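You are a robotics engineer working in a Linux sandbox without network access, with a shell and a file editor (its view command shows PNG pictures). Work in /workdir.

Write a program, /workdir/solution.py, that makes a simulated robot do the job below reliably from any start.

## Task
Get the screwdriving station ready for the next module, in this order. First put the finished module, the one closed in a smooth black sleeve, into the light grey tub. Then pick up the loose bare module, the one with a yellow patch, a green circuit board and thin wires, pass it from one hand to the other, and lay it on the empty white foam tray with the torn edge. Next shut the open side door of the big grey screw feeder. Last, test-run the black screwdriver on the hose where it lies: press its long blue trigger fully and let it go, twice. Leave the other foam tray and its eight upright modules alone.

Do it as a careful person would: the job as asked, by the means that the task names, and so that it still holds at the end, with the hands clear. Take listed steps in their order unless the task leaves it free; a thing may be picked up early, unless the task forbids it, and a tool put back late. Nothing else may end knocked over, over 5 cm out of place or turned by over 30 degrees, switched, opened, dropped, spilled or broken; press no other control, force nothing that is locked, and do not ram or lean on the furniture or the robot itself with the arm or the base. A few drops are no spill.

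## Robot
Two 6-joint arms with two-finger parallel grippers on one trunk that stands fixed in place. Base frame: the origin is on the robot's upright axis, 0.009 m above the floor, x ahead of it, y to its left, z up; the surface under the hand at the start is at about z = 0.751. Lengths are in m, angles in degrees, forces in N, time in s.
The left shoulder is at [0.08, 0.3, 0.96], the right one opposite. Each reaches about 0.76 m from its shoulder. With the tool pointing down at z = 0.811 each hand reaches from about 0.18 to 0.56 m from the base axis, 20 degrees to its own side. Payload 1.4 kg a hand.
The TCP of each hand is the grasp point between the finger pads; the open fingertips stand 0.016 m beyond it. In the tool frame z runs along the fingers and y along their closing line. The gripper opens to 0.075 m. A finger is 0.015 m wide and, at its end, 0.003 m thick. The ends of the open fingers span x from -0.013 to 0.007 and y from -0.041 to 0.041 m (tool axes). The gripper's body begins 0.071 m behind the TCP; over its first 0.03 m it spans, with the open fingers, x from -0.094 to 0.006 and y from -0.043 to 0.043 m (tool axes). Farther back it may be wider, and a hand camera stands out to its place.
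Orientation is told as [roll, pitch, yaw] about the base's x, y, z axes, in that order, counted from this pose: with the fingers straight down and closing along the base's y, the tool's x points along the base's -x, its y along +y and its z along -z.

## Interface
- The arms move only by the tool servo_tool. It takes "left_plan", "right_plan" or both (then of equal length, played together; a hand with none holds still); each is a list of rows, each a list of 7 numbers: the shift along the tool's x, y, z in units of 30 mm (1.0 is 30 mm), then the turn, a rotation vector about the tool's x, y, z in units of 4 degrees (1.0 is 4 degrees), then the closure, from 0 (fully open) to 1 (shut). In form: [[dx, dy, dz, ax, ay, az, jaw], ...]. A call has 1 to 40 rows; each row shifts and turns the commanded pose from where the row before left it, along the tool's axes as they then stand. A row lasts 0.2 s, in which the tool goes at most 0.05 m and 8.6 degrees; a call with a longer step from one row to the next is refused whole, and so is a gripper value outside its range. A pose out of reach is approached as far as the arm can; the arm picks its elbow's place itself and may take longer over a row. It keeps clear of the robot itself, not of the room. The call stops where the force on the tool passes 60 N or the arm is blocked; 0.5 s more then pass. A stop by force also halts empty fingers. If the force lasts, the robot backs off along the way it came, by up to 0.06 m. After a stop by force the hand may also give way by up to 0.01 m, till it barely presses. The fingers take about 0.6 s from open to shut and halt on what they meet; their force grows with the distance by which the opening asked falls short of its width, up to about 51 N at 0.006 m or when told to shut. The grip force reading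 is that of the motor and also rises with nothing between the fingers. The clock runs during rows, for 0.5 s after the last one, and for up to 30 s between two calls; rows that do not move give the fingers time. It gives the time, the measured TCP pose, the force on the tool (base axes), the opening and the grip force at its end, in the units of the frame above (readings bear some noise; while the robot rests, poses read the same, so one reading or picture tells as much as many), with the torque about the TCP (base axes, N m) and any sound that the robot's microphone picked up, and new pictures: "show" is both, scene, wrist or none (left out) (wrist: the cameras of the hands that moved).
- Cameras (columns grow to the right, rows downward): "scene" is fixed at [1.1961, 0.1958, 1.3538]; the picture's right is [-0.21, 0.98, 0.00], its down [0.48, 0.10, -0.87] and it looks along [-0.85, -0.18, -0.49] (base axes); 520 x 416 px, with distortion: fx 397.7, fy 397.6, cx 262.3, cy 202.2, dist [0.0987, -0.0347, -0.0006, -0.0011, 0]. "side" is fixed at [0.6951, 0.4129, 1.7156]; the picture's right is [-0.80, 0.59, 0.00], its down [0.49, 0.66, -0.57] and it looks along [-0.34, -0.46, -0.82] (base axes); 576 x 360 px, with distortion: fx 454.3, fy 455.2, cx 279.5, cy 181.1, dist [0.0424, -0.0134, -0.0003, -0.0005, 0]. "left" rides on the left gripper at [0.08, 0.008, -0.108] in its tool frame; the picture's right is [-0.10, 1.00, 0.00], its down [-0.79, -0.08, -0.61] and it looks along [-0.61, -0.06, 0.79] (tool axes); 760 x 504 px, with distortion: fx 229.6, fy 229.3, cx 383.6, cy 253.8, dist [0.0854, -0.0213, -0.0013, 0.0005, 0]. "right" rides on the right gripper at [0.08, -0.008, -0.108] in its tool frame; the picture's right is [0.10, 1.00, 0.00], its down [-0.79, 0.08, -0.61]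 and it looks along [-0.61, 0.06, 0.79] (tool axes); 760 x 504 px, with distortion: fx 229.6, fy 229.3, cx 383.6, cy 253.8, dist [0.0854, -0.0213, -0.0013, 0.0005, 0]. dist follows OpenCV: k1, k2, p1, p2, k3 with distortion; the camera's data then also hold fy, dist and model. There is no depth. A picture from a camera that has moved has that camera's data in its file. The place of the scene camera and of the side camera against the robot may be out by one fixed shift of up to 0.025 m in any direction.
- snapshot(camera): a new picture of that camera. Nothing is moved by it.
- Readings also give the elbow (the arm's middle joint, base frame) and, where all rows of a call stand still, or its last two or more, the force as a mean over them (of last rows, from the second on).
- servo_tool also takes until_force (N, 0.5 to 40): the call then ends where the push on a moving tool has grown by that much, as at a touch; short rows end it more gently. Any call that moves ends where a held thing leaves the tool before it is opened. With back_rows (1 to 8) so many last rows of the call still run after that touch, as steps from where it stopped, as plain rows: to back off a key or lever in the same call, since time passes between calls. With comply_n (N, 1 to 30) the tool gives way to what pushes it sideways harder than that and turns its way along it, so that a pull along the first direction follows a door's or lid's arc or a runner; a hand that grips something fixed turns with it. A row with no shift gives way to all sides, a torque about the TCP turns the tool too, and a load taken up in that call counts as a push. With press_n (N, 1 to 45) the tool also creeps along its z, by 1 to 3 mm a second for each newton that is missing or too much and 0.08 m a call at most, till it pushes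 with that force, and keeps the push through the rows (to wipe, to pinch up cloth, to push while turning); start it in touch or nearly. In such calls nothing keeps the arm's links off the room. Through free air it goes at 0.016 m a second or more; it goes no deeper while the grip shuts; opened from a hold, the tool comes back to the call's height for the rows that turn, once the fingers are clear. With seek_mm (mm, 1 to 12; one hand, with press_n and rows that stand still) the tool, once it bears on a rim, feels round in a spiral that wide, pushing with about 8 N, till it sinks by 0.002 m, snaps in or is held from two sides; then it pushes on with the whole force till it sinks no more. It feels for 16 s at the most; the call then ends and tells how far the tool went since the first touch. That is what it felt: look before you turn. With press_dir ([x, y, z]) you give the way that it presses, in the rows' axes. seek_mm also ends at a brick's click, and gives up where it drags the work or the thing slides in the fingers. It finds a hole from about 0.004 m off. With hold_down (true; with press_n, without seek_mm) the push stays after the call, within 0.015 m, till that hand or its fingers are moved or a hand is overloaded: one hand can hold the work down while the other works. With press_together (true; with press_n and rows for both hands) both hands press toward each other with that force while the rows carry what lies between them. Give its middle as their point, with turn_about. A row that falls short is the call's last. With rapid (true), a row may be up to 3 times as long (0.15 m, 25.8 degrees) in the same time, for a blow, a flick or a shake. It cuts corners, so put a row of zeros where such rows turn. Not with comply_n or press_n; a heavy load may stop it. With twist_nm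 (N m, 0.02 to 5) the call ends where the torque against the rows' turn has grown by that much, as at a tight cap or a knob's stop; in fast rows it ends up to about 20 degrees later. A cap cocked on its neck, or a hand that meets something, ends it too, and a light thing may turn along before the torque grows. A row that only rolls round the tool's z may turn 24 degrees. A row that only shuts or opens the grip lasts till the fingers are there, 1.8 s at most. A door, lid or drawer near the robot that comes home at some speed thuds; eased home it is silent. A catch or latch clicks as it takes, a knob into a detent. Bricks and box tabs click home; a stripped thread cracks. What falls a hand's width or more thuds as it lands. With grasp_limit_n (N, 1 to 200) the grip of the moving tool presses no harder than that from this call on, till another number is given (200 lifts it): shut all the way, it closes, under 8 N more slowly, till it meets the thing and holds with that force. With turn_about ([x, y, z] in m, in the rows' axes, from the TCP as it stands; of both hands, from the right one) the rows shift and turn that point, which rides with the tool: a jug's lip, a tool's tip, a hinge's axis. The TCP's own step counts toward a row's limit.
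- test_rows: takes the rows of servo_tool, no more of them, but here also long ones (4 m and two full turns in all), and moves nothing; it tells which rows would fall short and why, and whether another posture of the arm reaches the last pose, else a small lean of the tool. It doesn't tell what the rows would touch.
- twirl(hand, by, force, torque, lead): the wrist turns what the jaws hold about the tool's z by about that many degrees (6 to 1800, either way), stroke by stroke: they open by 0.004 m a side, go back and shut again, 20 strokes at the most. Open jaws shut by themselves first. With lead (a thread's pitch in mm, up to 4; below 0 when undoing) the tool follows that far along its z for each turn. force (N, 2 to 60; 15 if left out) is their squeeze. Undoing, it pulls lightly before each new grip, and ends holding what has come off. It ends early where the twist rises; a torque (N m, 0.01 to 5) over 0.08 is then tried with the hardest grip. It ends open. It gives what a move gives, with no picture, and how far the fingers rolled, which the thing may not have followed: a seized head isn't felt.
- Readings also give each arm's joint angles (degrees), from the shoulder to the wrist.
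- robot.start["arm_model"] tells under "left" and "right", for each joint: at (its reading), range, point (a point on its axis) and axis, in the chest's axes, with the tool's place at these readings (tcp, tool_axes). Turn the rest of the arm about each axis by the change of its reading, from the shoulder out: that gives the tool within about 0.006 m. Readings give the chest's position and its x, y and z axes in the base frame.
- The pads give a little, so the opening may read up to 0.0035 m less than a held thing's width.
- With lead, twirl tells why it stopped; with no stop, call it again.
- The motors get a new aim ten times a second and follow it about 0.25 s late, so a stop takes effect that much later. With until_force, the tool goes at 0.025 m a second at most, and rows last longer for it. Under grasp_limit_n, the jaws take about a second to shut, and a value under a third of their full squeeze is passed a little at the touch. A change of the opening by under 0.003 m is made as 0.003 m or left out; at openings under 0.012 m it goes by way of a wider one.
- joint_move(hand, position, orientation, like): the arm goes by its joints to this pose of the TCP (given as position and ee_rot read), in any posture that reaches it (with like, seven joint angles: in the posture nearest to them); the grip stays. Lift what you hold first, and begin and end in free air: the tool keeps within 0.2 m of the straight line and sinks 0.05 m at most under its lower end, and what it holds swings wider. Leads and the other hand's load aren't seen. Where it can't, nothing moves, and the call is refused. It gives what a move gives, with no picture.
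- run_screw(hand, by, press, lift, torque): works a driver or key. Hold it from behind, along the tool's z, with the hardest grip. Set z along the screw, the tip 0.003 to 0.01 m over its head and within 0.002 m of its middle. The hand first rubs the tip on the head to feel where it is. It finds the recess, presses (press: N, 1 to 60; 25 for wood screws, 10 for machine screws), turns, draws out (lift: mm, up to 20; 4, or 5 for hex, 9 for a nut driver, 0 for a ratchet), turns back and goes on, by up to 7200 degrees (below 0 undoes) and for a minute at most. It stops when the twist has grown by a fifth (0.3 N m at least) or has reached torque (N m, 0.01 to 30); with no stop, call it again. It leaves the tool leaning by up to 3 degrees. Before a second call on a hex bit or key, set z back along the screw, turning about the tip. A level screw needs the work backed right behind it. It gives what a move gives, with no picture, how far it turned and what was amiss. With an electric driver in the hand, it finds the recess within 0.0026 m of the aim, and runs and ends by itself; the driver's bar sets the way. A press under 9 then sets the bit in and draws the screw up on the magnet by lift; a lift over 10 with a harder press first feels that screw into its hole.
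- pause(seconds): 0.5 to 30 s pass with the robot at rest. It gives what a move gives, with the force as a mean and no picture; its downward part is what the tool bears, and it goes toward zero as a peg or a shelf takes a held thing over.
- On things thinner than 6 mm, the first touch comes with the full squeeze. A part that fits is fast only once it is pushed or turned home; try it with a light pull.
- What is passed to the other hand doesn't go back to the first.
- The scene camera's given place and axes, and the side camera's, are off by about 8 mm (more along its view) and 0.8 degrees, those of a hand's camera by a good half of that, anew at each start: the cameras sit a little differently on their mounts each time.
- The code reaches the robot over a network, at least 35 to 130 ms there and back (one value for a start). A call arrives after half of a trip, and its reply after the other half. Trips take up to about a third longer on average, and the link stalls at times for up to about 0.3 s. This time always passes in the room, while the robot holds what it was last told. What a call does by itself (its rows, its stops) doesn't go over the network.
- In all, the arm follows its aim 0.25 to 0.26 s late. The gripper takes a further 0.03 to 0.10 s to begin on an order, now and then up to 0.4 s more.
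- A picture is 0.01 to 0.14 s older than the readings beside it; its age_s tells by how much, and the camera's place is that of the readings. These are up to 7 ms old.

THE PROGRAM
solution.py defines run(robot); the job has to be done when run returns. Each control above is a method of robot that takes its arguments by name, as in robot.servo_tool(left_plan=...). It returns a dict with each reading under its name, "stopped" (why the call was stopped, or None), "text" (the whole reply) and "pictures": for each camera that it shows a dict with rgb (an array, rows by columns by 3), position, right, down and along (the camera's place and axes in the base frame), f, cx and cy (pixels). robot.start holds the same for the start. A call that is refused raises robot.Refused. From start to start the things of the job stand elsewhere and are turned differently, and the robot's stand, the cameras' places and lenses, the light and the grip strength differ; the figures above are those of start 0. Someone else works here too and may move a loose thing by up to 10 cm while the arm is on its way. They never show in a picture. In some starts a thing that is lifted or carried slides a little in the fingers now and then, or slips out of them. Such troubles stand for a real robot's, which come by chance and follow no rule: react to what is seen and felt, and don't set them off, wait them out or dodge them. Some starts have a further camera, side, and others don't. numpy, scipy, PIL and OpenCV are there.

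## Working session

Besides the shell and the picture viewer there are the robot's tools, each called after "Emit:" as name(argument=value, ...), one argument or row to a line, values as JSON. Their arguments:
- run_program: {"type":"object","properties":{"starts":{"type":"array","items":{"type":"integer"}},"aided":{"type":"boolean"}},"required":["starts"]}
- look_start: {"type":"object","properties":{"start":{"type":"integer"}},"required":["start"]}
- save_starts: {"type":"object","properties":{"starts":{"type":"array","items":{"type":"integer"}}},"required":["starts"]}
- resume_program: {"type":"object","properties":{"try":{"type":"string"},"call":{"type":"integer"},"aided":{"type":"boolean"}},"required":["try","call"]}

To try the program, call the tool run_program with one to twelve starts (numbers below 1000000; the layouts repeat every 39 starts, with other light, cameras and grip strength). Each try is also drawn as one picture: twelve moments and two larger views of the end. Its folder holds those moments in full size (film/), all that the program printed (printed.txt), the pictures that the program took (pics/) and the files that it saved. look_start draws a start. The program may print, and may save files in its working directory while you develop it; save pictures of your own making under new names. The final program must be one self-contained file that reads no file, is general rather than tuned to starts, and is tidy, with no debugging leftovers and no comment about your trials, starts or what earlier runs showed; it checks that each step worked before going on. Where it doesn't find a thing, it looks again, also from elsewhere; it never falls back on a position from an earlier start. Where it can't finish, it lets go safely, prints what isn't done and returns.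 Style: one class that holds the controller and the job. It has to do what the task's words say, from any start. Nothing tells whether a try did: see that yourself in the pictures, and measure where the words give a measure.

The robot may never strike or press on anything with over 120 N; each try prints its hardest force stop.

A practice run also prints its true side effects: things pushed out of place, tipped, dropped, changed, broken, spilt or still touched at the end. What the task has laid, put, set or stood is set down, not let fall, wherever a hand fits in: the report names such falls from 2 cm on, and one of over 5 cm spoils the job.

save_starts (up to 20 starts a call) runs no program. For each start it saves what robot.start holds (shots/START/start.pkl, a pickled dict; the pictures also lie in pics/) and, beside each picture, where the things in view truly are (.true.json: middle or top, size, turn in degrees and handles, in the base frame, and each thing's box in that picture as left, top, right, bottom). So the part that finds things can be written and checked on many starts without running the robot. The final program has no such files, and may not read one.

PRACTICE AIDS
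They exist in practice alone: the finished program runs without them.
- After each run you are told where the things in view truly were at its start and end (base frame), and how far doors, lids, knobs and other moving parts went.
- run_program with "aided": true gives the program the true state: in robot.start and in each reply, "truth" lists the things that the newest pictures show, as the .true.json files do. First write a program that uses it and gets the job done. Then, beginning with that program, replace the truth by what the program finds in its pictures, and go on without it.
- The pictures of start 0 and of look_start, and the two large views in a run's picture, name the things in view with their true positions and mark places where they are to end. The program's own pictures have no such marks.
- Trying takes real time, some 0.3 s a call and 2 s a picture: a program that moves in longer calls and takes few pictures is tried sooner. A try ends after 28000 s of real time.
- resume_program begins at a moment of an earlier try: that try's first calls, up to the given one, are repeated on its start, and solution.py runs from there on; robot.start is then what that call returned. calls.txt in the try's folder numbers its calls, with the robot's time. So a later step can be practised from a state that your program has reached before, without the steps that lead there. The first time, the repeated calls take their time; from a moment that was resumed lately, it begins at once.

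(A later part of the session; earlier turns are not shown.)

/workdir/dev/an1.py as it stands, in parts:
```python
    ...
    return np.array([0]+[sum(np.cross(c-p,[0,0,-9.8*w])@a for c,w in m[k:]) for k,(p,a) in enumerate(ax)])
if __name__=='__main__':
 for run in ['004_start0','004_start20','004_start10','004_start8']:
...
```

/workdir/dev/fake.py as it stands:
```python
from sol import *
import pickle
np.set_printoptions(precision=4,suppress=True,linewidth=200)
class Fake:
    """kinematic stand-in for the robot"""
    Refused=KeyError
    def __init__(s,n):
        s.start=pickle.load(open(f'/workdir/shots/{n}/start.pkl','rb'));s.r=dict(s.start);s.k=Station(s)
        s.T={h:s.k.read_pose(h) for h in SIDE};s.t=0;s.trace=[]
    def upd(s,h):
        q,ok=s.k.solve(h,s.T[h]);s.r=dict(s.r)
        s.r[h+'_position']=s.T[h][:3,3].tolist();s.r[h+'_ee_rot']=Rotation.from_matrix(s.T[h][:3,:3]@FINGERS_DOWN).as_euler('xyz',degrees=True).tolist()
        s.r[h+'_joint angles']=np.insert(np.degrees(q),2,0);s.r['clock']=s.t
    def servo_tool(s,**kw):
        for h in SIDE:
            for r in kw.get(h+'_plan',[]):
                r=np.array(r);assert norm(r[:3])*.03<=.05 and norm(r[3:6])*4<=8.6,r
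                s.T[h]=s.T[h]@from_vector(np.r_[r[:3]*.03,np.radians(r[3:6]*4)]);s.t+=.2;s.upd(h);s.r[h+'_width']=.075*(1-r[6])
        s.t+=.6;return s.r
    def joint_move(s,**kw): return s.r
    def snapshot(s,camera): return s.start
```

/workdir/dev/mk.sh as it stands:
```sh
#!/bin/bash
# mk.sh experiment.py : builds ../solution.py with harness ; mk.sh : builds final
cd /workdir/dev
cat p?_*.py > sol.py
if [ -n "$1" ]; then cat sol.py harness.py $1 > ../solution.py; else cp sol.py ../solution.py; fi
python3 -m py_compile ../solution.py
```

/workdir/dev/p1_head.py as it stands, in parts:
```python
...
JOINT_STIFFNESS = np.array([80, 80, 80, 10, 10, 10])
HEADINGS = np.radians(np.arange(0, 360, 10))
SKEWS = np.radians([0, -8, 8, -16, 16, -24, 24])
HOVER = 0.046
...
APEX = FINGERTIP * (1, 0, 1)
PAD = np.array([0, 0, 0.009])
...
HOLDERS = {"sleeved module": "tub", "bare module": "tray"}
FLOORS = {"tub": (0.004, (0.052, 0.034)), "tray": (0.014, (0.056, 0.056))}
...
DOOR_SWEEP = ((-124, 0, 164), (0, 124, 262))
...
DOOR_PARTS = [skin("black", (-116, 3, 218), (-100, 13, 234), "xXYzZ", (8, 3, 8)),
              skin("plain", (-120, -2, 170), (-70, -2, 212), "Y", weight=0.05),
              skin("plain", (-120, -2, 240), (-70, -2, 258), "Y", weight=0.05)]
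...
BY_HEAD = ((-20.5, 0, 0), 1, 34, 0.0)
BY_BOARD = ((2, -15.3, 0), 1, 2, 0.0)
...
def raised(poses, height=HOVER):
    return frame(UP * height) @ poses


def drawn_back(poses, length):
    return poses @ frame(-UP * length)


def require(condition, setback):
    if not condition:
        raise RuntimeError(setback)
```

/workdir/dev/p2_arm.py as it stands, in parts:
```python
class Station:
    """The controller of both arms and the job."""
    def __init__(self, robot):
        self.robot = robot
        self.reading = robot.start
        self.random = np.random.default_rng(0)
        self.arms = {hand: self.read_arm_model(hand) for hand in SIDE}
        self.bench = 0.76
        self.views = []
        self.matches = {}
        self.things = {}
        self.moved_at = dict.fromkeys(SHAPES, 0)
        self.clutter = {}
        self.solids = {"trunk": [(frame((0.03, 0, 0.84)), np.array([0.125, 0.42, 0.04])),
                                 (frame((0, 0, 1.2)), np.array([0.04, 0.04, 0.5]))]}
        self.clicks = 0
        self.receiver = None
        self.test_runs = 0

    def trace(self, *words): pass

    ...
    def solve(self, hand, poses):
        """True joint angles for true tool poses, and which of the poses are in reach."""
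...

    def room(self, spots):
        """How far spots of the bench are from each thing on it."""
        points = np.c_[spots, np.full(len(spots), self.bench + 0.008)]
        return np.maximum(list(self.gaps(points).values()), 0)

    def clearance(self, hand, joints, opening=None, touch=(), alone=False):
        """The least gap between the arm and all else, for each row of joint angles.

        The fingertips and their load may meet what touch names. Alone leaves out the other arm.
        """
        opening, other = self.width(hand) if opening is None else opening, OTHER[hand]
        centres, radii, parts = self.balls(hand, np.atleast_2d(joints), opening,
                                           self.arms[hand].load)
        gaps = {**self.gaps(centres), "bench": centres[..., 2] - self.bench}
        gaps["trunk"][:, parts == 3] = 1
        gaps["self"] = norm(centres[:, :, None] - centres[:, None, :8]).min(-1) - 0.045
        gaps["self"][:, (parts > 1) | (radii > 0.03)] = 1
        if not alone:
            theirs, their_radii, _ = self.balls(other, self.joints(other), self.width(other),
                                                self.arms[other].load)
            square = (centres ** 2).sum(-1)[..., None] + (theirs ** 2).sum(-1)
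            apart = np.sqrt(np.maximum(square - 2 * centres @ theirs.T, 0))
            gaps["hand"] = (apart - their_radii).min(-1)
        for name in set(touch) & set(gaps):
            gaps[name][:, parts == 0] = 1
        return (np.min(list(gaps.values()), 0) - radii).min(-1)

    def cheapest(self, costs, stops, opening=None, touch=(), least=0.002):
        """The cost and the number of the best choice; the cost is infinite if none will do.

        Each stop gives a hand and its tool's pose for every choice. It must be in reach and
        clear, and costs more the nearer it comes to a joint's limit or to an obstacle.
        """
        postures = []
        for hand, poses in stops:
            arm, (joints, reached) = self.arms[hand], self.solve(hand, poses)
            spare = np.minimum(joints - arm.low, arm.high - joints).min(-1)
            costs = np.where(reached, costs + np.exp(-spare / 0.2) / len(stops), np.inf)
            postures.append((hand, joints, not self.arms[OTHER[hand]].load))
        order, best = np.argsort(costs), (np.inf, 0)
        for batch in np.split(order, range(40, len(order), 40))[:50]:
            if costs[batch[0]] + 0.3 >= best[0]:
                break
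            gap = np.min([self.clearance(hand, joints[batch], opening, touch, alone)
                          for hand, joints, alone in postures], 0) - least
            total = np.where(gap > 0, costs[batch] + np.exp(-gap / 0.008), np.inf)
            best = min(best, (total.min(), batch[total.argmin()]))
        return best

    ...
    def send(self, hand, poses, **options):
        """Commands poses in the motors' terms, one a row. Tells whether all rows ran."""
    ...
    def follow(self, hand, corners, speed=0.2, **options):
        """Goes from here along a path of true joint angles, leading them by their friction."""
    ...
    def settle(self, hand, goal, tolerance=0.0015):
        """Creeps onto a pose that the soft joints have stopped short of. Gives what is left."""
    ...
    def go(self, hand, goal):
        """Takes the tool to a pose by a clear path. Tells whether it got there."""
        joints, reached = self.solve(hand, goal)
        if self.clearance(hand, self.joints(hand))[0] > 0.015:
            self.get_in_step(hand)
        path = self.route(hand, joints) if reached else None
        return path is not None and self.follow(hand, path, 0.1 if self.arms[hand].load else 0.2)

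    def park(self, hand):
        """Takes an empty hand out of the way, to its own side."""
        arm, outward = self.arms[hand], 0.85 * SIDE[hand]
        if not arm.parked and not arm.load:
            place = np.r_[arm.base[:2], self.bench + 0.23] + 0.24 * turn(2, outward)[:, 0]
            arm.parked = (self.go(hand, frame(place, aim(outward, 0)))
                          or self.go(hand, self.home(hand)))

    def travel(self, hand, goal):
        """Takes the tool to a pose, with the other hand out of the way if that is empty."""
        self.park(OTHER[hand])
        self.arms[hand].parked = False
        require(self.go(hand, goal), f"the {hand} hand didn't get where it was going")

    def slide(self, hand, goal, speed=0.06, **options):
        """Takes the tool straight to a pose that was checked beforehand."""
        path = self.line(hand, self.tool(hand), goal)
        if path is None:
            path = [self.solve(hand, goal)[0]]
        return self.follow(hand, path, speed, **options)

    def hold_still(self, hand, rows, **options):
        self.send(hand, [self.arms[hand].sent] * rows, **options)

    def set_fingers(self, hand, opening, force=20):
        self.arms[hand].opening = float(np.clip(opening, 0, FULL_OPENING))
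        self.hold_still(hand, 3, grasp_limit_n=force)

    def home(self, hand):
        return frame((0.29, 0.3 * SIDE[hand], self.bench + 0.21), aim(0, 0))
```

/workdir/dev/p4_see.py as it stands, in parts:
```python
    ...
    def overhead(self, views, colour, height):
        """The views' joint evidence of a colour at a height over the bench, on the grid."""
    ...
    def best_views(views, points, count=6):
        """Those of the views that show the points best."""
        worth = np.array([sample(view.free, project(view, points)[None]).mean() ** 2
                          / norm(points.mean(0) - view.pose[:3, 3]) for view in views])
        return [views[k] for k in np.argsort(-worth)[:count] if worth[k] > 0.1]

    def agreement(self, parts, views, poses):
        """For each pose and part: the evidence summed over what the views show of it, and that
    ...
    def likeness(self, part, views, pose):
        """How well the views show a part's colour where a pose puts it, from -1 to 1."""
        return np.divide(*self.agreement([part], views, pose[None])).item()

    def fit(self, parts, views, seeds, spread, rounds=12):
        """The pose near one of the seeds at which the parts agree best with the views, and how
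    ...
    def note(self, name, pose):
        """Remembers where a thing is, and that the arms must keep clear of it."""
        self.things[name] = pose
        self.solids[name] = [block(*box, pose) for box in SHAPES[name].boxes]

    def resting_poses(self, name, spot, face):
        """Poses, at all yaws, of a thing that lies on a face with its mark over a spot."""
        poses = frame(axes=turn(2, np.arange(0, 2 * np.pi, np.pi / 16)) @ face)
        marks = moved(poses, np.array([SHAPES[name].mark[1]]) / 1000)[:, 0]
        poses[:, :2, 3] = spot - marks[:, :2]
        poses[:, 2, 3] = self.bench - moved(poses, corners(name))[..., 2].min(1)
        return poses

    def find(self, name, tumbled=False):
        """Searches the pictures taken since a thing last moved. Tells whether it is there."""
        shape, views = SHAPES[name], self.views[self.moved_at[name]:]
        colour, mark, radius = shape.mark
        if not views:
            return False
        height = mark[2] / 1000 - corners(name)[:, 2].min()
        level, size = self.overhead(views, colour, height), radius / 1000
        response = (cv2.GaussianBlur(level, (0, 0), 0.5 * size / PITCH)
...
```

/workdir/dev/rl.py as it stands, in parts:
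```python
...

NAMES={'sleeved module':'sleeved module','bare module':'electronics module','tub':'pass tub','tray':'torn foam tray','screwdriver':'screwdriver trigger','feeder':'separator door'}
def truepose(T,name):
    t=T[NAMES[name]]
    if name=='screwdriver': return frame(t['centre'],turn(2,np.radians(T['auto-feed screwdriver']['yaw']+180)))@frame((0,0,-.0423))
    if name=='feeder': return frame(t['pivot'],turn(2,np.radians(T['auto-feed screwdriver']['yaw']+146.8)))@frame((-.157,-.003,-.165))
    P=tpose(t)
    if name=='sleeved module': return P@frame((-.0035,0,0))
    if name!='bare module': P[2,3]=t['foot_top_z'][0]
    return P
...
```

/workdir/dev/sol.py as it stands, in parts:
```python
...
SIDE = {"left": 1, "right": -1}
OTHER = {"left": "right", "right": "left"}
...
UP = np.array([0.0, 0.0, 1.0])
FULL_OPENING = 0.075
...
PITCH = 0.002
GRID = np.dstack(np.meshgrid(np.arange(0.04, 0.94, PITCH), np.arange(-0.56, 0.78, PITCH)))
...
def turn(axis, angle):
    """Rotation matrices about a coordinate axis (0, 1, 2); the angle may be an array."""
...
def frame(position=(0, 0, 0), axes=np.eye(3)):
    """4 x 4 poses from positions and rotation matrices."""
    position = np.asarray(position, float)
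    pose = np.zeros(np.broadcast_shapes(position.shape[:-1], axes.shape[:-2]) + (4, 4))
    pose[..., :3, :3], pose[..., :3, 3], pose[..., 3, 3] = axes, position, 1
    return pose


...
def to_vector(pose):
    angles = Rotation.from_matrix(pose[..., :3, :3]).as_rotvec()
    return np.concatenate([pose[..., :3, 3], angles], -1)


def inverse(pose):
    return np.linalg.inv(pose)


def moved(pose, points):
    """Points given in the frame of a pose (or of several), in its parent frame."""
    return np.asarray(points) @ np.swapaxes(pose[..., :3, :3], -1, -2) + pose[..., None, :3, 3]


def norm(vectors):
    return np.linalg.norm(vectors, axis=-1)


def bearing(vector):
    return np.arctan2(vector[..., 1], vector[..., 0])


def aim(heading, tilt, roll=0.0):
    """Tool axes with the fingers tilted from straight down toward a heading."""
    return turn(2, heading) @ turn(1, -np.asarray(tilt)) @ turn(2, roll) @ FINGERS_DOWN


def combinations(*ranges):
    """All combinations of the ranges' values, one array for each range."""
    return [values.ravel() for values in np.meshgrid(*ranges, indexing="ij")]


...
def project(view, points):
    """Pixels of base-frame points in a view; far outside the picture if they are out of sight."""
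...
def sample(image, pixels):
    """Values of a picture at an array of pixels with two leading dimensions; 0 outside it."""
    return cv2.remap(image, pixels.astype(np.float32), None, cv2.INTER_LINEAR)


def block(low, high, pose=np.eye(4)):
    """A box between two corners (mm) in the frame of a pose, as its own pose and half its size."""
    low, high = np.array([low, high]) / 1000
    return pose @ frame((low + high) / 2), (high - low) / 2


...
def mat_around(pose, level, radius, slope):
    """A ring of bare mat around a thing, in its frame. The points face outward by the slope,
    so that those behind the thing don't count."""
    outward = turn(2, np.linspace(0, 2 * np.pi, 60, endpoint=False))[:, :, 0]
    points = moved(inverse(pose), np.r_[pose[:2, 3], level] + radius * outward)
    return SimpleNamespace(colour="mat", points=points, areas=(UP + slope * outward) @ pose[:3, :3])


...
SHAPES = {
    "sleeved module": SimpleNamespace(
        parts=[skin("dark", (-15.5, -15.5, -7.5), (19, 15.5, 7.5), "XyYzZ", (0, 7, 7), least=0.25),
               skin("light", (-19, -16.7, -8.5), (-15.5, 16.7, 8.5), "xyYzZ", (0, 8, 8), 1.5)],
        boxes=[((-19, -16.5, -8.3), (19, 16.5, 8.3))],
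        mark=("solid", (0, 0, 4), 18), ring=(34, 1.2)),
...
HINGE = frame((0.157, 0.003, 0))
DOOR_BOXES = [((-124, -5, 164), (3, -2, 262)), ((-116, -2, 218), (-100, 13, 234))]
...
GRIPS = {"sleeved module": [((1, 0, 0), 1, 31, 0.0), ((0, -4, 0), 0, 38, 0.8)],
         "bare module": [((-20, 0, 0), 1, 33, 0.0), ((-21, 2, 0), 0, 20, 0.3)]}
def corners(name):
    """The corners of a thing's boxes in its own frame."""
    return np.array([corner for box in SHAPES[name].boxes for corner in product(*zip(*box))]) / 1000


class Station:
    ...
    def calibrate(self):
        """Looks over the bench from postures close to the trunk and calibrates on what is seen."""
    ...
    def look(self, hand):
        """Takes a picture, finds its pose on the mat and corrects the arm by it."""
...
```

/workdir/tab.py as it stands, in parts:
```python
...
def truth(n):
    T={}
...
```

```bash
cd /workdir/dev; cat > ed.py <<'E'
def sub(f,a,b,n=1):
    s=open(f).read(); assert a in s,(f,a); open(f,'w').write(s.replace(a,b,n))
def between(f,a,b,new):
    s=open(f).read(); i=s.index(a); j=s.index(b,i+1) if b else len(s); open(f,'w').write(s[:i]+new+s[j:])
E
python3 - <<'E'
from ed import *
f='p4_see.py'
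between(f,'    def find(',None,'''    def footprints(self, names):
        """The cells of the grid that these things cover."""
        covered = np.zeros(GRID.shape[:2], np.uint8)
        for name in names:
            outline = (moved(self.things[name], corners(name))[:, :2] - GRID[0, 0]) / PITCH
            cv2.fillConvexPoly(covered, cv2.convexHull(outline.astype(np.int32)), 1)
        return covered

    def map_clutter(self):
        """Maps all else on the bench: thin things like the hose are low, the others tall."""
        taken = (self.overhead(self.views, "solid", 0.011) > 0.55).astype(np.uint8)
        thick = cv2.morphologyEx(taken, cv2.MORPH_OPEN, np.ones((13, 13)))
        lumps, known = cv2.connectedComponents(thick)[1], self.footprints(self.things)
        tall = (lumps > 0) & ~np.isin(lumps, lumps[known > 0])
        low = cv2.erode(taken, np.ones((2, 2))) > cv2.dilate(known, np.ones((25, 25)))
        for name, cells, height in (("low clutter", low, 0.016), ("tall clutter", tall, 0.12)):
            distances = PITCH * cv2.distanceTransform(np.uint8(~cells), cv2.DIST_L2, 5)
            self.clutter[name] = distances, height

    def recent_views(self, name):
        """The pictures taken since a thing last moved."""
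        return self.views[self.moved_at[name]:]

    def find(self, name, tumbled=False):
        """Searches the mat for a thing. Tells whether it is there."""
        shape, views = SHAPES[name], self.recent_views(name)
        colour, mark, radius = shape.mark
        height = mark[2] / 1000 - corners(name)[:, 2].min()
        level, size = self.overhead(views, colour, height), radius / 1000
        response = (cv2.GaussianBlur(level, (0, 0), 0.5 * size / PITCH)
                    - cv2.GaussianBlur(level, (0, 0), 1.5 * size / PITCH))
        peaks = response == cv2.dilate(response, np.ones((15, 15)))
        if shape.ring:
            peaks &= self.footprints(set(self.things) - {name}) == 0
        if self.moved_at[name] and name in self.things:
            response += np.clip(1.2 - 6 * norm(GRID - self.things[name][:2, 3]), -0.3, 0.4)
        order = np.argsort(-response[peaks])[:5]
        faces = [np.eye(3)]
        if tumbled and name in HOLDERS:
            faces += [*turn(0, np.radians([90, 180, 270])), turn(1, -np.pi / 2)]
        best = enough = 0.88
        for (spot, strength), face in product(zip(GRID[peaks][order], response[peaks][order]), faces):
            if 0.4 * strength + 1 < best or strength < 0.45:
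                break
            seeds = self.resting_poses(name, spot, face)
            near = self.best_views(views, moved(seeds[0], shape.parts[0].points))
            pose, score = self.fit(shape.parts, near, seeds, (size / 3, size / 3, 0, 0, 0, 0.12))
            merit = 0.4 * strength + score
            if face[2, 2] < 0.5:
                merit -= 0.1
            elif any(self.likeness(part, near, pose) < part.least for part in shape.parts):
                merit -= 0.5
            if shape.ring:
                ring = mat_around(pose, self.bench, shape.ring[0] / 1000, shape.ring[1])
                merit += self.likeness(ring, near, pose) - 1
            self.trace("cand", name, spot, round(strength, 2), round(score, 2), round(merit, 2))
            if merit > best:
                best = merit
                self.note(name, pose)
        return best > enough

    def find_in_holder(self, name):
        """Searches for a module where it belongs, dark on the light ground."""
        holder, views = self.things[HOLDERS[name]], self.recent_views(name)
        floor, half = FLOORS[HOLDERS[name]]
        black = cv2.GaussianBlur(self.overhead(views, "black", floor + 0.011), (0, 0), 2)
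        black[(abs((GRID - holder[:2, 3]) @ holder[:2, :2]) > half).any(2)] = -1
        self.trace("in holder", name, black.max())
        if black.max() < 0.1:
            return False
        seeds = self.resting_poses(name, GRID.reshape(-1, 2)[black.argmax()], np.eye(3))
        self.note(name, self.fit(SHAPES[name].parts, views[-4:], raised(seeds, floor),
                                 (0.005, 0.005, 0, 0, 0, 0.12))[0])
        return True

    def is_in_holder(self, name):
        """Tells whether a module lies well inside the place where it belongs."""
        floor, half = FLOORS[HOLDERS[name]]
        spot = moved(inverse(self.things[HOLDERS[name]]), [self.mark(name)])[0]
        return (abs(spot[:2]) < np.array(half) - 0.002).all() and spot[2] > floor

    def mark(self, name):
        return moved(self.things[name], np.array([SHAPES[name].mark[1]]) / 1000)[0]

    def look_at(self, spot, side=UP):
        """Looks at a spot from close by with a free hand: about from that side, and from
        another place than just before."""
        heading, tilt, distance = combinations(HEADINGS, np.radians(np.arange(-10, 71, 10)),
                                               [0.2, 0.25, 0.31, 0.37, 0.46])
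        axes = aim(heading, tilt)
        sight = axes @ (0.26, 0, -0.966)
        tools = frame(spot + distance[:, None] * sight, axes) @ frame((-0.08, 0, 0.108))
        costs = 4 * distance + norm(sight - side / norm(side))
        for view in self.views[-3:]:
            before = view.pose[:3, 3] - spot
            costs += 1.5 * np.exp(-(norm(sight - before / norm(before)) / 0.3) ** 2)
        choices = []
        for hand, arm in self.arms.items():
            if not arm.load:
                effort = 0.3 * arm.parked + 0.2 * norm(self.solve(hand, tools)[0] - self.joints(hand))
                choices.append((*self.cheapest(costs + effort, [(hand, tools)], least=0.025), hand))
        cost, best, hand = min(choices)
        require(cost < np.inf, "there is no place to look from")
        self.travel(hand, tools[best])
        return self.look(hand)

    def look_around(self, hand):
        """Looks out over the bench from a new posture close to the trunk."""
        x, y, z, heading, tilt = self.random.uniform((0.3, 0.05, 0.97, -0.6, 0.6),
                                                     (0.36, 0.3, 1.05, 0.4, 1.1))
        self.park(OTHER[hand])
        self.arms[hand].parked = False
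        if self.go(hand, frame((x, SIDE[hand] * y, z), aim(SIDE[hand] * heading, tilt))):
            self.look(hand)

    def is_well_seen(self, name):
        """Tells whether two pictures show a thing from close by and from above."""
        spot, count = self.mark(name), 0
        for view in self.recent_views(name):
            sight = view.pose[:3, 3] - spot
            shown = sample(view.free, project(view, moved(self.things[name], corners(name)))[None])
            count += norm(sight) < min(0.38, 1.6 * sight[2]) and shown.mean() > 0.7
        return count >= 2

    def locate(self, name, closely=True):
        """Finds a thing, with as many new looks from new places as that takes."""
        for looks in range(10):
            if closely and name in self.things and looks < 4 and not self.is_well_seen(name):
                self.look_at(self.mark(name))
                continue
            if name in HOLDERS and self.moved_at[name] and self.find_in_holder(name):
                return
            if self.recent_views(name) and self.find(name, self.moved_at[name] or looks > 3):
                if not closely or looks >= 3 or self.is_well_seen(name):
                    return
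            elif name in self.things and looks % 3 == 2:
                self.look_at(self.mark(name))
            else:
                self.look_around(list(SIDE)[looks % 2])
        self.moved_at[name] = len(self.views)
        raise RuntimeError(f"the {name} is nowhere to be seen")

    def refine(self, name, views=None):
        """Fits a thing's place on its support anew, to the pictures that show it best."""
        parts, pose = SHAPES[name].parts, self.things[name]
        views = views or self.best_views(self.recent_views(name), moved(pose, parts[0].points), 4)
        self.note(name, self.fit(parts, views, pose[None], (0.004, 0.004, 0, 0, 0, 0.06))[0])

    def confirm(self, hand, name):
        """Checks from above a thing that it is still in its place. Gives the small correction
        of that place that this closer look brings."""
        parts, known, views = SHAPES[name].parts, self.things[name], [self.look(hand)]
        pose, score = self.fit(parts, views, known[None], (0.005, 0.005, 0, 0, 0, 0.08))
        shift = norm(pose[:3, 3] - known[:3, 3])
        self.trace("confirm", name, round(score, 2), round(shift * 1000, 1), round(self.likeness(parts[0], views, known), 2))
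        if score < 0.35 or shift > (0.015 if name in FLOORS else 0.007):
            self.moved_at[name] = len(self.views)
            raise RuntimeError(f"the {name} is not where it was")
        self.refine(name)
        return self.things[name] @ inverse(known)

    def see_door(self):
        """Looks at the feeder's side and gives the angle at which its door stands open."""
        feeder = self.things["feeder"]
        views = [self.look_at(moved(feeder, [spot])[0], feeder[:3, :3] @ side)
                 for spot, side in (((0.03, 0, 0.2), (-1, 0.6, 0.5)),
                                    ((0.09, 0.03, 0.19), (-0.4, 1, 0.2)))]
        front = self.best_views(self.views[:-2], self.mark("feeder")[None], 3)
        self.refine("feeder", views + front)
        angles = np.radians(np.arange(-3, 100))
        leaves = self.things["feeder"] @ HINGE @ frame(axes=turn(2, -angles))
        found, shown = self.agreement(DOOR_PARTS, views, leaves)
        score = found.sum(1) / shown.sum(1)
        self.trace("door", np.degrees(angles[score.argmax()]), score.max(), score[::5].round(2))
        require(score.max() > 0.3, "the feeder's door is not to be seen")
        self.solids["door"] = [block(*box, leaves[score.argmax()]) for box in DOOR_BOXES]
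        return angles[score.argmax()]
''')
E
cat > p5_job.py <<'E'

    # ---------------------------------------------------------------- planning grasps

    @staticmethod
    def holds(name, pose, grips, tilts=(-30, -15, 0, 10, 20, 30, 40, 48)):
        """Ways to take a module with the fingers closing level: the tool's poses, from square
        to skewed, and how the module then lies in the tool. The tilts are in degrees."""
        holds = []
        for (point, axis, width, cost), side, tilt in product(grips, (-1, 1), np.radians(tilts)):
            if abs(pose[2, axis]) < 0.5:
                spot = moved(pose, np.array([point]) / 1000)[0] + 0.002 * UP
                heading = bearing(pose[:3, axis]) + side * np.pi / 2
                tools = frame(spot, aim(heading + SKEWS, tilt)) @ frame(-PAD)
                holds.append(SimpleNamespace(name=name, tools=tools, width=width / 1000, cost=cost,
                                             carried=inverse(tools[0]) @ pose))
        return holds

    def giving_holds(self, pose):
        """The giver takes the bare module by its board, leaning away from the head."""
        holds = self.holds("bare module", pose, [BY_BOARD], [48])
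        return [hold for hold in holds if hold.carried[2, 0] < -0.6]

    def receiving_holds(self, pose, tilts=(64,)):
        """The receiver takes it by the head, from the other end."""
        holds = self.holds("bare module", pose, [BY_HEAD], tilts)
        return [hold for hold in holds if hold.carried[2, 0] > 0.3]

    def plan_pick(self, hand, hold):
        """The cost of picking a module up with a hold, and the tool's pose for it."""
        stops = [(hand, raised(hold.tools, height)) for height in (0, HOVER / 2, HOVER)]
        touch = ("bench", "low clutter", "tray", hold.name)
        cost, best = self.cheapest(hold.cost + 3 * abs(SKEWS), stops, hold.width + 0.02, touch)
        return cost, hold.tools[best]

    def plan_drop(self, hand, hold, spots, costs, floor=0.0, giver=None):
        """The cost of laying a module flat on the best of these spots, and the tool's pose for it.
        If a giver is named, the module must then lie so that this hand can take it to give it."""
        heading, tilt = combinations(HEADINGS, np.radians(np.r_[-30:45:10, 44:61:4]))
        tools = frame(axes=aim(heading, tilt))
        lean = np.arccos(abs((tools @ hold.carried)[:, 2, 2]).clip(0, 1))
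        pose, spot = combinations(np.flatnonzero(lean < 0.5), range(len(spots)))
        if not len(pose):
            return np.inf, None
        outline = moved(tools @ hold.carried, corners(hold.name))
        lowest = np.minimum(outline[..., 2].min(1), moved(tools, [APEX])[:, 0, 2])
        tools = tools[pose]
        tools[:, :2, 3] = spots[spot] - outline.mean(1)[pose, :2]
        tools[:, 2, 3] = self.bench + floor + 0.001 - lowest[pose]
        stops = [(hand, tools), (hand, raised(tools, HOVER - floor))]
        if giver:
            lying = tools @ hold.carried
            lying = frame(lying[:, :3, 3], turn(2, bearing(lying[:, :3, 0])))
            taking = lying @ inverse(self.giving_holds(np.eye(4))[0].carried)
            stops += [(giver, taking), (giver, raised(taking))]
        touch = ("bench", "tray" if floor else "bench", hold.name)
        cost, best = self.cheapest(costs[spot] + 4 * lean[pose], stops, hold.width + 0.014, touch)
        return cost, tools[best]

    def plan_delivery(self, hand, hold):
        """Plans to lay a module where it belongs, as near the middle as may be."""
        holder = HOLDERS[hold.name]
        floor, half = FLOORS[holder]
        offsets = np.stack(combinations(*[np.arange(-4, 5) * 0.01] * 2), -1)
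        offsets = offsets[norm(offsets / (np.array(half) - (0.024 if holder == "tub" else 0.015))) < 1]
        spots = self.things[holder][:2, 3] + offsets @ self.things[holder][:2, :2].T
        return self.plan_drop(hand, hold, spots, (norm(offsets) / 0.028) ** 2, floor)

    def free_spots(self, name):
        """Spots of bare bench among the things of the job, and a cost for each that grows with
        the distance from the named module and with the nearness of all else."""
        spots = GRID[::20, ::20].reshape(-1, 2)
        known = np.vstack([moved(pose, corners(thing)) for thing, pose in self.things.items()])
        outline = cv2.convexHull(known[:, :2].astype(np.float32))
        inside = [cv2.pointPolygonTest(outline, tuple(spot), True) > -0.04 for spot in spots]
        room = self.room(spots, name).min(0)
        free = inside & (room > 0.045)
        away = norm(spots[free] - self.things[name][:2, 3])
        return spots[free], 2 * away + 5 * np.exp(-room[free] / 0.03)

    def plan_transfer(self, name, hands, plan_drop):
        """The best hand, hold and tool pose to pick a module up so that it can be laid down."""
        least, plan = np.inf, None
        for hand, hold in product(hands, self.holds(name, self.things[name], GRIPS[name])):
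            cost, tool = self.plan_pick(hand, hold)
            if cost < least:
                cost += plan_drop(hand, hold)[0]
            if cost < least:
                least, plan = cost, (hand, hold, tool)
        return plan

    # ---------------------------------------------------------------- handling

    def reach_down(self, hand, hold, tool):
        """Sets the open fingers around a module, after a last look at it from just above."""
        self.arms[hand].opening = hold.width + 0.04
        self.travel(hand, raised(tool))
        tool = self.confirm(hand, hold.name) @ tool
        self.arms[hand].opening = hold.width + 0.02
        self.slide(hand, raised(tool, 0.024))
        self.settle(hand, raised(tool, 0.024), 0.0025)
        self.slide(hand, tool, 0.04)
        require(self.settle(hand, tool) < 0.006, f"the fingers didn't get around the {hold.name}")

    def is_holding(self, hand):
        """Tells whether the fingers still hold their load. The thin board can't be told from
        nothing by the opening, so then the hand's camera decides."""
        load = self.arms[hand].load
        if load.width > 0.01:
            return self.width(hand) > 0.01
        views, seed = [self.look(hand)], self.tool(hand) @ load.carried
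        spread = (0.004, 0.004, 0.004, 0.1, 0.1, 0.1)
        score = self.fit(SHAPES[load.name].parts, views, seed[None], spread)[1]
        self.trace("holding", round(score, 2), self.width(hand))
        return score > 0.35

    def check_load(self, hand):
        """Makes sure that the load is still in the hand. If not, it will be looked for below."""
        name = self.arms[hand].load.name
        if not self.is_holding(hand):
            self.unload(hand)
            raise RuntimeError(f"the {name} is not in the {hand} hand")

    def unload(self, hand):
        """Notes that the load has left the hand."""
        arm = self.arms[hand]
        pose = self.tool(hand) @ arm.load.carried
        pose[2, 3] = min(pose[2, 3], self.bench + 0.02)
        self.note(arm.load.name, pose)
        self.moved_at[arm.load.name] = len(self.views)
        arm.load = None

    def grip(self, hand, hold):
        """Shuts the fingers on a module and checks their opening against its width."""
        self.set_fingers(hand, 0)
        self.hold_still(hand, 3)
        self.trace("grip", hand, self.width(hand), hold.width)
        if not -0.007 < self.width(hand) - hold.width < 0.009:
            self.set_fingers(hand, hold.width + 0.02)
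            raise RuntimeError(f"the fingers didn't close on the {hold.name}")
        self.arms[hand].load = hold
        self.solids.pop(hold.name, None)

    def pick(self, hand, hold, tool):
        self.reach_down(hand, hold, tool)
        self.grip(hand, hold)
        self.slide(hand, raised(self.tool(hand)))
        self.check_load(hand)

    def lay_down(self, hand, plan, holder=None):
        """Carries the load to a planned pose, on the bench or in a holder, and lets it go."""
        (cost, tool), load = plan, self.arms[hand].load
        require(cost < np.inf, f"the {hand} hand can't lay the {load.name} down")
        height = HOVER - (FLOORS[holder][0] if holder else 0)
        self.travel(hand, raised(tool, height))
        if holder:
            self.confirm(hand, holder)
        self.settle(hand, raised(tool, height), 0.004)
        self.slide(hand, tool, 0.04)
        self.settle(hand, tool, 0.003)
        self.check_load(hand)
        require(self.tool(hand)[2, 3] < tool[2, 3] + 0.012, f"the {load.name} didn't come down")
        self.set_fingers(hand, self.width(hand) + 0.014)
        self.unload(hand)
        self.slide(hand, raised(self.tool(hand), height))

    def lay_aside(self, hand, giver=None):
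        load = self.arms[hand].load
        self.lay_down(hand, self.plan_drop(hand, load, *self.free_spots(load.name), giver=giver))

    def deliver(self, hand):
        """Lays the load where it belongs, or on the bench if this hand can't get there."""
        load = self.arms[hand].load
        self.locate(HOLDERS[load.name])
        plan = self.plan_delivery(hand, load)
        if plan[0] < np.inf:
            self.lay_down(hand, plan, HOLDERS[load.name])
        else:
            self.lay_aside(hand)

    def nudge_toward(self, name, taker):
        """Slides a module toward a hand that can't reach it, with one finger of the other."""
        hand, choices = OTHER[taker], []
        for hold, side in product(self.holds(name, self.things[name], GRIPS[name]), (-1, 1)):
            ends = hold.tools @ frame((0, 0.08 * side, 0))
            costs = 3 * abs(SKEWS) + 30 * norm(ends[:, :2, 3] - self.arms[taker].base[:2])
            stops = [(hand, poses) for poses in (raised(hold.tools), hold.tools, ends)]
            cost, best = self.cheapest(costs, stops, hold.width + 0.02, ("bench", name))
            choices.append((cost, hold, hold.tools[best], side))
        cost, hold, tool, side = min(choices, key=lambda choice: choice[0])
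        require(cost < np.inf, f"no hand can get at the {name}")
        self.reach_down(hand, hold, tool)
        self.slide(hand, self.tool(hand) @ frame((0, 0.08 * side, 0)), 0.04)
        self.slide(hand, self.tool(hand) @ frame((0, -0.008 * side, 0)), 0.04)
        self.note(name, self.tool(hand) @ hold.carried)
        self.moved_at[name] = len(self.views)
        self.slide(hand, raised(self.tool(hand)))

    def take_to_give(self):
        """Picks the bare module up with a hand whose partner reaches the tray. Where it doesn't
        lie right for that, it is only turned or brought nearer for the next try."""
        name, received = "bare module", self.receiving_holds(np.eye(4))[0]
        onward = {hand: self.plan_delivery(OTHER[hand], received)[0] for hand in SIDE}
        giver = min(onward, key=onward.get)
        require(onward[giver] < np.inf, "no hand reaches the tray")
        choices = [(*self.plan_pick(hand, hold), hand, hold)
                   for hand, hold in product(SIDE, self.giving_holds(self.things[name]))]
        choices = [choice for choice in choices if choice[0] + onward[choice[2]] < np.inf]
        if choices:
            _, tool, hand, hold = min(choices, key=lambda choice: choice[0] + onward[choice[2]])
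            self.pick(hand, hold, tool)
            return
        spots = self.free_spots(name)
        plan = self.plan_transfer(name, [giver],
                                  lambda hand, hold: self.plan_drop(hand, hold, *spots, giver=hand))
        if plan:
            self.pick(*plan)
            self.lay_aside(giver, giver)
        else:
            self.nudge_toward(name, giver)

    def present(self, giver):
        """Holds the bare module out low over the bench, where both hands get at it easily."""
        load, receiver = self.arms[giver].load, OTHER[giver]
        spots, costs = self.free_spots(load.name)
        spot, heading = combinations(range(len(spots)), HEADINGS)
        places = np.c_[spots[spot], np.full(len(spot), self.bench + HOVER + 0.008)]
        gives = frame(places, aim(heading, np.radians(48))) @ frame(-PAD)
        module = frame(axes=aim(0, np.radians(48))) @ load.carried
        takes = gives @ load.carried @ inverse(self.receiving_holds(module)[0].carried)
        stops = [(hand, drawn_back(tools, length)) for length in (0, 0.05)
                 for hand, tools in ((giver, gives), (receiver, takes))]
        cost, best = self.cheapest(0.3 * costs[spot], stops, 0.055, least=0.012, alone=True)
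        require(cost < np.inf, "there is no place to pass the module")
        self.travel(giver, gives[best])
        self.check_load(giver)

    def hand_over(self, giver):
        """The other hand looks at the module, takes it by the head, and the giver lets go."""
        self.present(giver)
        load, receiver = self.arms[giver].load, OTHER[giver]
        parts, pose, first = SHAPES[load.name].parts, self.tool(giver) @ load.carried, len(self.views) - 1
        self.arms[receiver].opening = FULL_OPENING
        for _ in range(2):
            self.look_at(pose[:3, 3], UP - 0.6 * pose[:3, 0])
        for standoff in (0.045, 0):
            pose, score = self.fit(parts, self.views[first:], pose[None],
                                   (0.004, 0.004, 0.004, 0.1, 0.1, 0.15), 24)
            self.trace("in hand", round(score, 2), to_vector(inverse(self.tool(giver) @ load.carried) @ pose))
            require(score > 0.35, "the module is not to be seen in the hand")
            holds = self.receiving_holds(pose, range(56, 81, 3))
            require(holds, "the module has rolled over in the hand")
            tools = np.array([hold.tools[0] for hold in holds])
            stops = [(receiver, drawn_back(tools, length)) for length in (0, 0.045)]
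            cost, best = self.cheapest(0.3 * np.arange(len(holds)), stops, 0.058, ("hand",))
            require(cost < np.inf, "the other hand can't get at the module")
            if standoff:
                self.travel(receiver, drawn_back(tools[best], standoff))
                self.settle(receiver, drawn_back(tools[best], standoff), 0.003)
                self.look(receiver)
        self.arms[receiver].opening = 0.058
        self.slide(receiver, tools[best], 0.04)
        require(self.settle(receiver, tools[best]) < 0.006, "the other hand didn't get there")
        self.grip(receiver, holds[best])
        self.receiver, self.arms[giver].load = receiver, None
        self.set_fingers(giver, 0.018)
        self.slide(giver, drawn_back(self.tool(giver), 0.05), 0.04)
        self.check_load(receiver)

    def press(self, hand, way, surplus):
        """Presses harder and harder with the fingertips until something clicks, then harder by a
        surplus factor, and eases off. Tells whether it clicked."""
        joints, start, clicks = self.joints(hand), self.arms[hand].sent, self.clicks
        tips = moved(self.tool(hand, joints + 1e-4 * np.eye(7, 6)), [APEX])[:, 0]
        give = (tips[:6] - tips[6]) @ way / 1e-4 / JOINT_STIFFNESS

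        def lean(*forces):
            bent = self.tool(hand, joints + np.outer(forces, give))
            ran = self.send(hand, bent @ inverse(self.tool(hand, joints)) @ start)
            self.trace("lean", forces[-1], (moved(self.tool(hand), [APEX])[0] - tips[6]) * 1000, self.reading[hand + "_force"], self.clicks)
            return ran and norm(moved(self.tool(hand), [APEX])[0] - tips[6]) < 0.016

        force = 0
        while self.clicks == clicks and force < 45 and lean(force + 3, force + 3):
            force += 3
        if self.clicks > clicks:
            hardest = min(surplus * force + 3, 50)
            lean(*np.linspace(force, hardest, 4), hardest, hardest)
        lean(*np.linspace(force, 0, 4))
        return self.clicks > clicks

    def back_off(self):
        """After a setback: frees both hands and notes a load that is gone."""
        for hand, arm in self.arms.items():
            if self.clearance(hand, self.joints(hand))[0] < 0.015:
                tool = self.tool(hand)
                escapes = np.array([raised(drawn_back(tool, back), up) for back, up in
                                    ((0, 0.04), (0.03, 0.03), (0.05, 0))])
                cost, best = self.cheapest(np.zeros(3), [(hand, escapes)], least=-0.005, alone=False)
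                if cost < np.inf:
                    self.slide(hand, escapes[best])
            if arm.load and not self.is_holding(hand):
                self.unload(hand)

    # ---------------------------------------------------------------- the job

    def carrier(self):
        return next((hand for hand, arm in self.arms.items() if arm.load), None)

    def survey(self):
        if not self.views:
            self.calibrate()
        self.map_clutter()
        self.locate("screwdriver", closely=False)
        self.locate("feeder", closely=False)
        self.solids["door"] = [block(*DOOR_SWEEP, self.things["feeder"] @ HINGE)]
        for name in ("tray", "tub", *HOLDERS):
            self.locate(name, closely=name in FLOORS)
        self.map_clutter()
        return True

    def stow_sleeved_module(self):
        name = "sleeved module"
        if not self.carrier():
            self.locate(name)
            if self.is_in_holder(name):
                return True
            plan = self.plan_transfer(name, SIDE, self.plan_delivery)
            if not plan:
                tub = self.things["tub"][:3, 3]
                self.nudge_toward(name, min(SIDE, key=lambda hand: norm(self.arms[hand].base - tub)))
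                return False
            self.pick(*plan)
        self.deliver(self.carrier())
        return False

    def pass_bare_module(self):
        name = "bare module"
        if not self.carrier():
            self.locate(name)
            if not self.receiver:
                self.take_to_give()
            elif self.is_in_holder(name):
                return True
            else:
                plan = self.plan_transfer(name, [self.receiver], self.plan_delivery)
                require(plan, f"the {self.receiver} hand can't get at the {name}")
                self.pick(*plan)
        hand = self.carrier()
        if hand and not self.receiver:
            if self.arms[hand].load.width < 0.01:
                self.hand_over(hand)
            else:
                self.lay_aside(hand, hand)
        if self.receiver:
            self.deliver(self.receiver)
        return False

    def shut_door(self):
        """Pushes the door along its arc with the shut fingertips until its catch clicks."""
        angle = self.see_door()
        if self.door_pressed and angle < np.radians(5):
            return True
        hinge = self.things["feeder"] @ HINGE
        heading, tilt, roll, radius, height, lead = combinations(
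            np.radians(np.arange(-130, -19, 10)), np.radians([30, 45, 60, 75, 90]),
            np.radians([-90, -45, 0, 45, 90]), [0.075, 0.095, 0.11], [0.19, 0.25], [0.25, 0.45, 0.7])
        axes = hinge[:3, :3] @ aim(heading, tilt, roll)

        def on_arc(angles):
            tips = hinge @ frame(axes=turn(2, -angles)) @ frame(np.c_[-radius, 0 * radius, height])
            return frame(tips[:, :3, 3], axes) @ frame(-APEX)

        starts, ajar = max(angle, 0) + lead, self.solids["door"]
        costs = 1 + axes[:, :, 2] @ hinge[:3, 1] + 15 * abs(radius - 0.095) + lead + 0.1 * abs(roll)
        choices = []
        for hand in SIDE:
            joints, reached = self.solve(hand, on_arc(starts))
            self.solids["door"] = ajar
            reached[reached] = self.clearance(hand, joints[reached], 0, alone=True) > 0.012
            self.solids["door"] = [block(*box, hinge) for box in DOOR_BOXES]
            stops = [(hand, on_arc(share * starts)) for share in (0, 0.3, 0.6, 1)]
            choices.append((*self.cheapest(np.where(reached, costs, np.inf), stops, 0,
                                           ("door", "feeder")), hand))
        self.solids["door"] = ajar
        cost, best, hand = min(choices)
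        require(cost < np.inf, "no hand can get at the door")
        self.trace("door plan", hand, round(cost, 2), np.degrees([heading[best], tilt[best], roll[best]]), radius[best], height[best], lead[best])
        arc = np.array([on_arc(share * starts)[best] for share in np.linspace(1, 0, 16)])
        self.set_fingers(hand, 0, 10)
        self.travel(hand, arc[0])
        clicks = self.clicks
        require(self.follow(hand, self.solve(hand, arc)[0], 0.04), "the door is in the way")
        if self.clicks == clicks:
            self.settle(hand, arc[-1], 0.003)
        if self.clicks == clicks:
            self.press(hand, -hinge[:3, 1], 1)
        self.door_pressed = True
        self.solids["door"] = [block(*box, hinge) for box in DOOR_BOXES]
        self.follow(hand, self.solve(hand, arc[::-1])[0], 0.1)
        self.arms[hand].opening = FULL_OPENING
        return False

    def test_screwdriver(self):
        """Presses the trigger down with the shut fingertips, past its click, and lets it go."""
        self.locate("screwdriver")
        heading, tilt, along = combinations(HEADINGS, np.radians(np.arange(0, 61, 5)),
                                            [0.01, 0.016, 0.022])
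        spots = moved(self.things["screwdriver"], np.c_[along, 0 * along, 0 * along + 0.044])
        tools, costs = frame(spots, aim(heading, tilt)) @ frame(-APEX), abs(tilt - 0.15) - 30 * along
        cost, best, hand = min(
            (*self.cheapest(costs, [(hand, raised(tools, height)) for height in (-0.004, 0.04)],
                            0, ("screwdriver",)), hand) for hand in SIDE)
        require(cost < np.inf, "no hand can get at the trigger")
        self.trace("trigger plan", hand, round(cost, 2), np.degrees([heading[best], tilt[best]]), along[best])
        self.arms[hand].opening = 0.04
        self.travel(hand, raised(tools[best], 0.04))
        tool = self.confirm(hand, "screwdriver") @ tools[best]
        self.set_fingers(hand, 0, 10)
        while self.test_runs < 2:
            self.slide(hand, raised(tool, 0.008), 0.04)
            self.settle(hand, raised(tool, 0.008), 0.0012)
            self.slide(hand, raised(tool, -0.002), 0.02)
            clicked = self.press(hand, -UP, 1.5)
            self.test_runs += clicked
            self.slide(hand, raised(tool, 0.03), 0.04)
            require(clicked, "the trigger didn't click")
        return True

    def persist(self, step):
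        """Repeats a step, through its setbacks, until it finds its work done."""
        for _ in range(14):
            try:
                if step():
                    return True
            except (RuntimeError, self.robot.Refused) as setback:
                print(f"Setback: {setback}.")
                self.back_off()
        return False

    def finish(self):
        """Sets down what a hand still holds and takes both hands clear."""
        self.back_off()
        if self.carrier():
            self.persist(lambda: not self.carrier() or self.lay_aside(self.carrier()))
        for hand in (*SIDE, *SIDE):
            self.park(hand)

    def work(self):
        steps = [(self.survey, "find the things of the job"),
                 (self.stow_sleeved_module, "put the sleeved module into the tub"),
                 (self.pass_bare_module, "pass the bare module over and lay it on the tray"),
                 (self.shut_door, "shut the feeder's door"),
                 (self.test_screwdriver, "test-run the screwdriver twice")]
        while steps and self.persist(steps[0][0]):
            steps.pop(0)
        self.finish()
        print("Not done: " + "; ".join(task for _, task in steps) if steps else "The job is done.")


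def run(robot):
    Station(robot).work()
E
python3 - <<'E'
from ed import *
f='p2_arm.py'
sub(f,'''        self.test_runs = 0
''','''        self.door_pressed = False
        self.test_runs = 0
''')
between(f,'    def room(','    def clearance(','''    def room(self, spots, ignored=None):
        """How far spots of the bench are from each thing on it."""
        gaps = self.gaps(np.c_[spots, np.full(len(spots), self.bench + 0.008)])
        return np.maximum([gap for name, gap in gaps.items() if name != ignored], 0)

''')
sub(f,'touch=(), least=0.002):','touch=(), least=0.002, alone=None):')
sub(f,'postures.append((hand, joints, not self.arms[OTHER[hand]].load))','postures.append((hand, joints))')
sub(f,'for hand, joints, alone in postures','for hand, joints in postures')
sub(f,'''        postures = []
''','''        postures = []
        if alone is None:
            alone = not self.arms[OTHER[stops[0][0]]].load
''')
E
./mk.sh; wc -l sol.py
```

```text
1596 sol.py
```

```bash
cd /workdir/dev; wc -l p?_*.py bak/*; grep -c "" sol.py; grep -n "def " sol.py | awk '{print $3}' | cut -d'(' -f1 | sort | uniq -d
```

```text
   269 p1_head.py
   366 p2_arm.py
   219 p3_cal.py
   281 p4_see.py
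   461 p5_job.py
   242 bak/p1_head.py
   293 bak/p2_arm.py
   219 bak/p3_cal.py
   152 bak/p4_see.py
  2502 total
1596

pixels):
points):
```

```bash
cd /workdir/dev; cat > off.py <<'E'
from fake import *
from rl import truepose, NAMES
import sys,os,time
os.chdir('/workdir');sys.path.insert(0,'/workdir');from tab import truth
class Off(Station):
    def __init__(s,n,seed=0):
        super().__init__(Fake(n));T=s.T=truth(n);s.bench=T['pass tub']['foot_top_z'][0];s.out=[];s.angle=np.radians(T['separator door']['now']);s.ming=1;s.maxz=0
        R=np.random.default_rng(n+100*seed)
        for k in SHAPES: s.note(k,truepose(T,k))
        if seed:
            for k in HOLDERS:
                for _ in range(50):
                    P=frame(turn(2,R.uniform(0,7))[:,0]*R.uniform(.05,.1))@s.things[k]@frame(axes=turn(2,R.uniform(-3,3)))
                    if s.room(P[None,:2,3],k).min()>.05 and P[0,3]>.2: s.note(k,P);break
        for h in SIDE: s.slide(h,s.home(h))
    def survey(s): s.solids['door']=[block(*DOOR_SWEEP,s.things['feeder']@HINGE)];return True
    def look(s,h):
        v=SimpleNamespace(pose=s.tool(h)@s.arms[h].mount);s.views.append(v);return v
    def locate(s,name,closely=True):
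        if name in HOLDERS and s.moved_at[name]:
            P=s.things[name];s.note(name,frame(P[:3,3],turn(2,bearing(P[:3,0]))))
        if getattr(s,'looks',0): s.look_at(s.mark(name));s.look_at(s.mark(name))
    def confirm(s,h,n): s.look(h);return np.eye(4)
    def is_holding(s,h): return True
    def fit(s,parts,views,seeds,*a): return seeds[0],1
    def grip(s,h,hold):
        s.set_fingers(h,hold.width);s.arms[h].load=hold;s.solids.pop(hold.name,None);s.out.append(f'{h[0].upper()}{hold.width*1000:.0f}/{s.tilt(h)}')
    def tilt(s,h): return round(np.degrees(np.arccos(-s.tool(h)[2,2])))
    def unload(s,h):
        n=s.arms[h].load.name;super().unload(h);s.out.append('drop/%d(%d)'%(s.tilt(h),1000*norm((s.things[n]-s.things[HOLDERS[n]])[:2,3])))
    def nudge_toward(s,*a): s.out.append('NUDGE');super().nudge_toward(*a)
    def see_door(s):
        if s.door_pressed: s.angle=0
        F=s.things['feeder']
        if getattr(s,'looks',0):
            for spot,side in (((0.03, 0, 0.2), (-1, 0.6, 0.5)),((0.09, 0.03, 0.19), (-0.4, 1, 0.2))):
                v=s.look_at(moved(F,[spot])[0],F[:3,:3]@side);s.out.append(str((moved(inverse(F),[v.pose[:3,3]])[0]*100).round().astype(int)))
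        s.solids['door']=[block(*b,F@HINGE@frame(axes=turn(2,-s.angle))) for b in DOOR_BOXES];return s.angle
    def press(s,*a): return True
    def route(s,h,g):
        p=super().route(h,g)
        if p is not None and s.arms[h].load: s.maxz=max(s.maxz,(s.tool(h,p)@s.arms[h].load.carried)[:,2,3].max()-s.bench-.0085)
        return p
    def trace(s,*a):
        if a[0] in('door plan','trigger plan'): s.out.append(' '.join([a[0][0]+':'+a[1][0].upper()]+[str(np.round(x).astype(int)) if np.ndim(x) else str(x) for x in a[2:]]))
if __name__=='__main__':
    import io,contextlib
    seed=int(sys.argv[1]);Off.looks=int(sys.argv[2])
    for n in (map(int,sys.argv[3:]) if len(sys.argv)>3 else range(39)):
        t=time.time();s=Off(n,seed);f=io.StringIO()
        with contextlib.redirect_stdout(f): s.work()
        print(n,*s.out[:22],'z%d'%(s.maxz*1000),'%ds'%(time.time()-t),*sorted(set(f.getvalue().replace('The job is done.','').split('\n'))),flush=True)
E
export OMP_NUM_THREADS=1 OPENBLAS_NUM_THREADS=1; timeout 500 python3 off.py 0 0 0 1 2 3
```

```text
0 L31/19 drop/19(1) L2/48 R34/65 drop/55(31) d:L 0.39 [-80  90   0] 0.095 0.25 0.25 t:R -0.32 [100   5] 0.022 z78 1s 
1 L31/19 drop/19(1) R34/10 drop/10(257) R2/48 L34/65 drop/55(9) d:L 0.64 [-80  90 -90] 0.095 0.19 0.25 t:R -0.26 [90  0] 0.022 z78 2s 
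2 R31/20 drop/19(0) R2/48 L34/65 drop/55(9) d:L 0.41 [-80  90   0] 0.095 0.25 0.25 t:R 0.12 [10 45] 0.022 z78 1s 
3 L31/19 drop/19(1) R2/48 L34/65 drop/55(9) d:L 0.54 [-70  90   0] 0.095 0.25 0.25 t:R -0.26 [100   0] 0.022 z78 1s 
```

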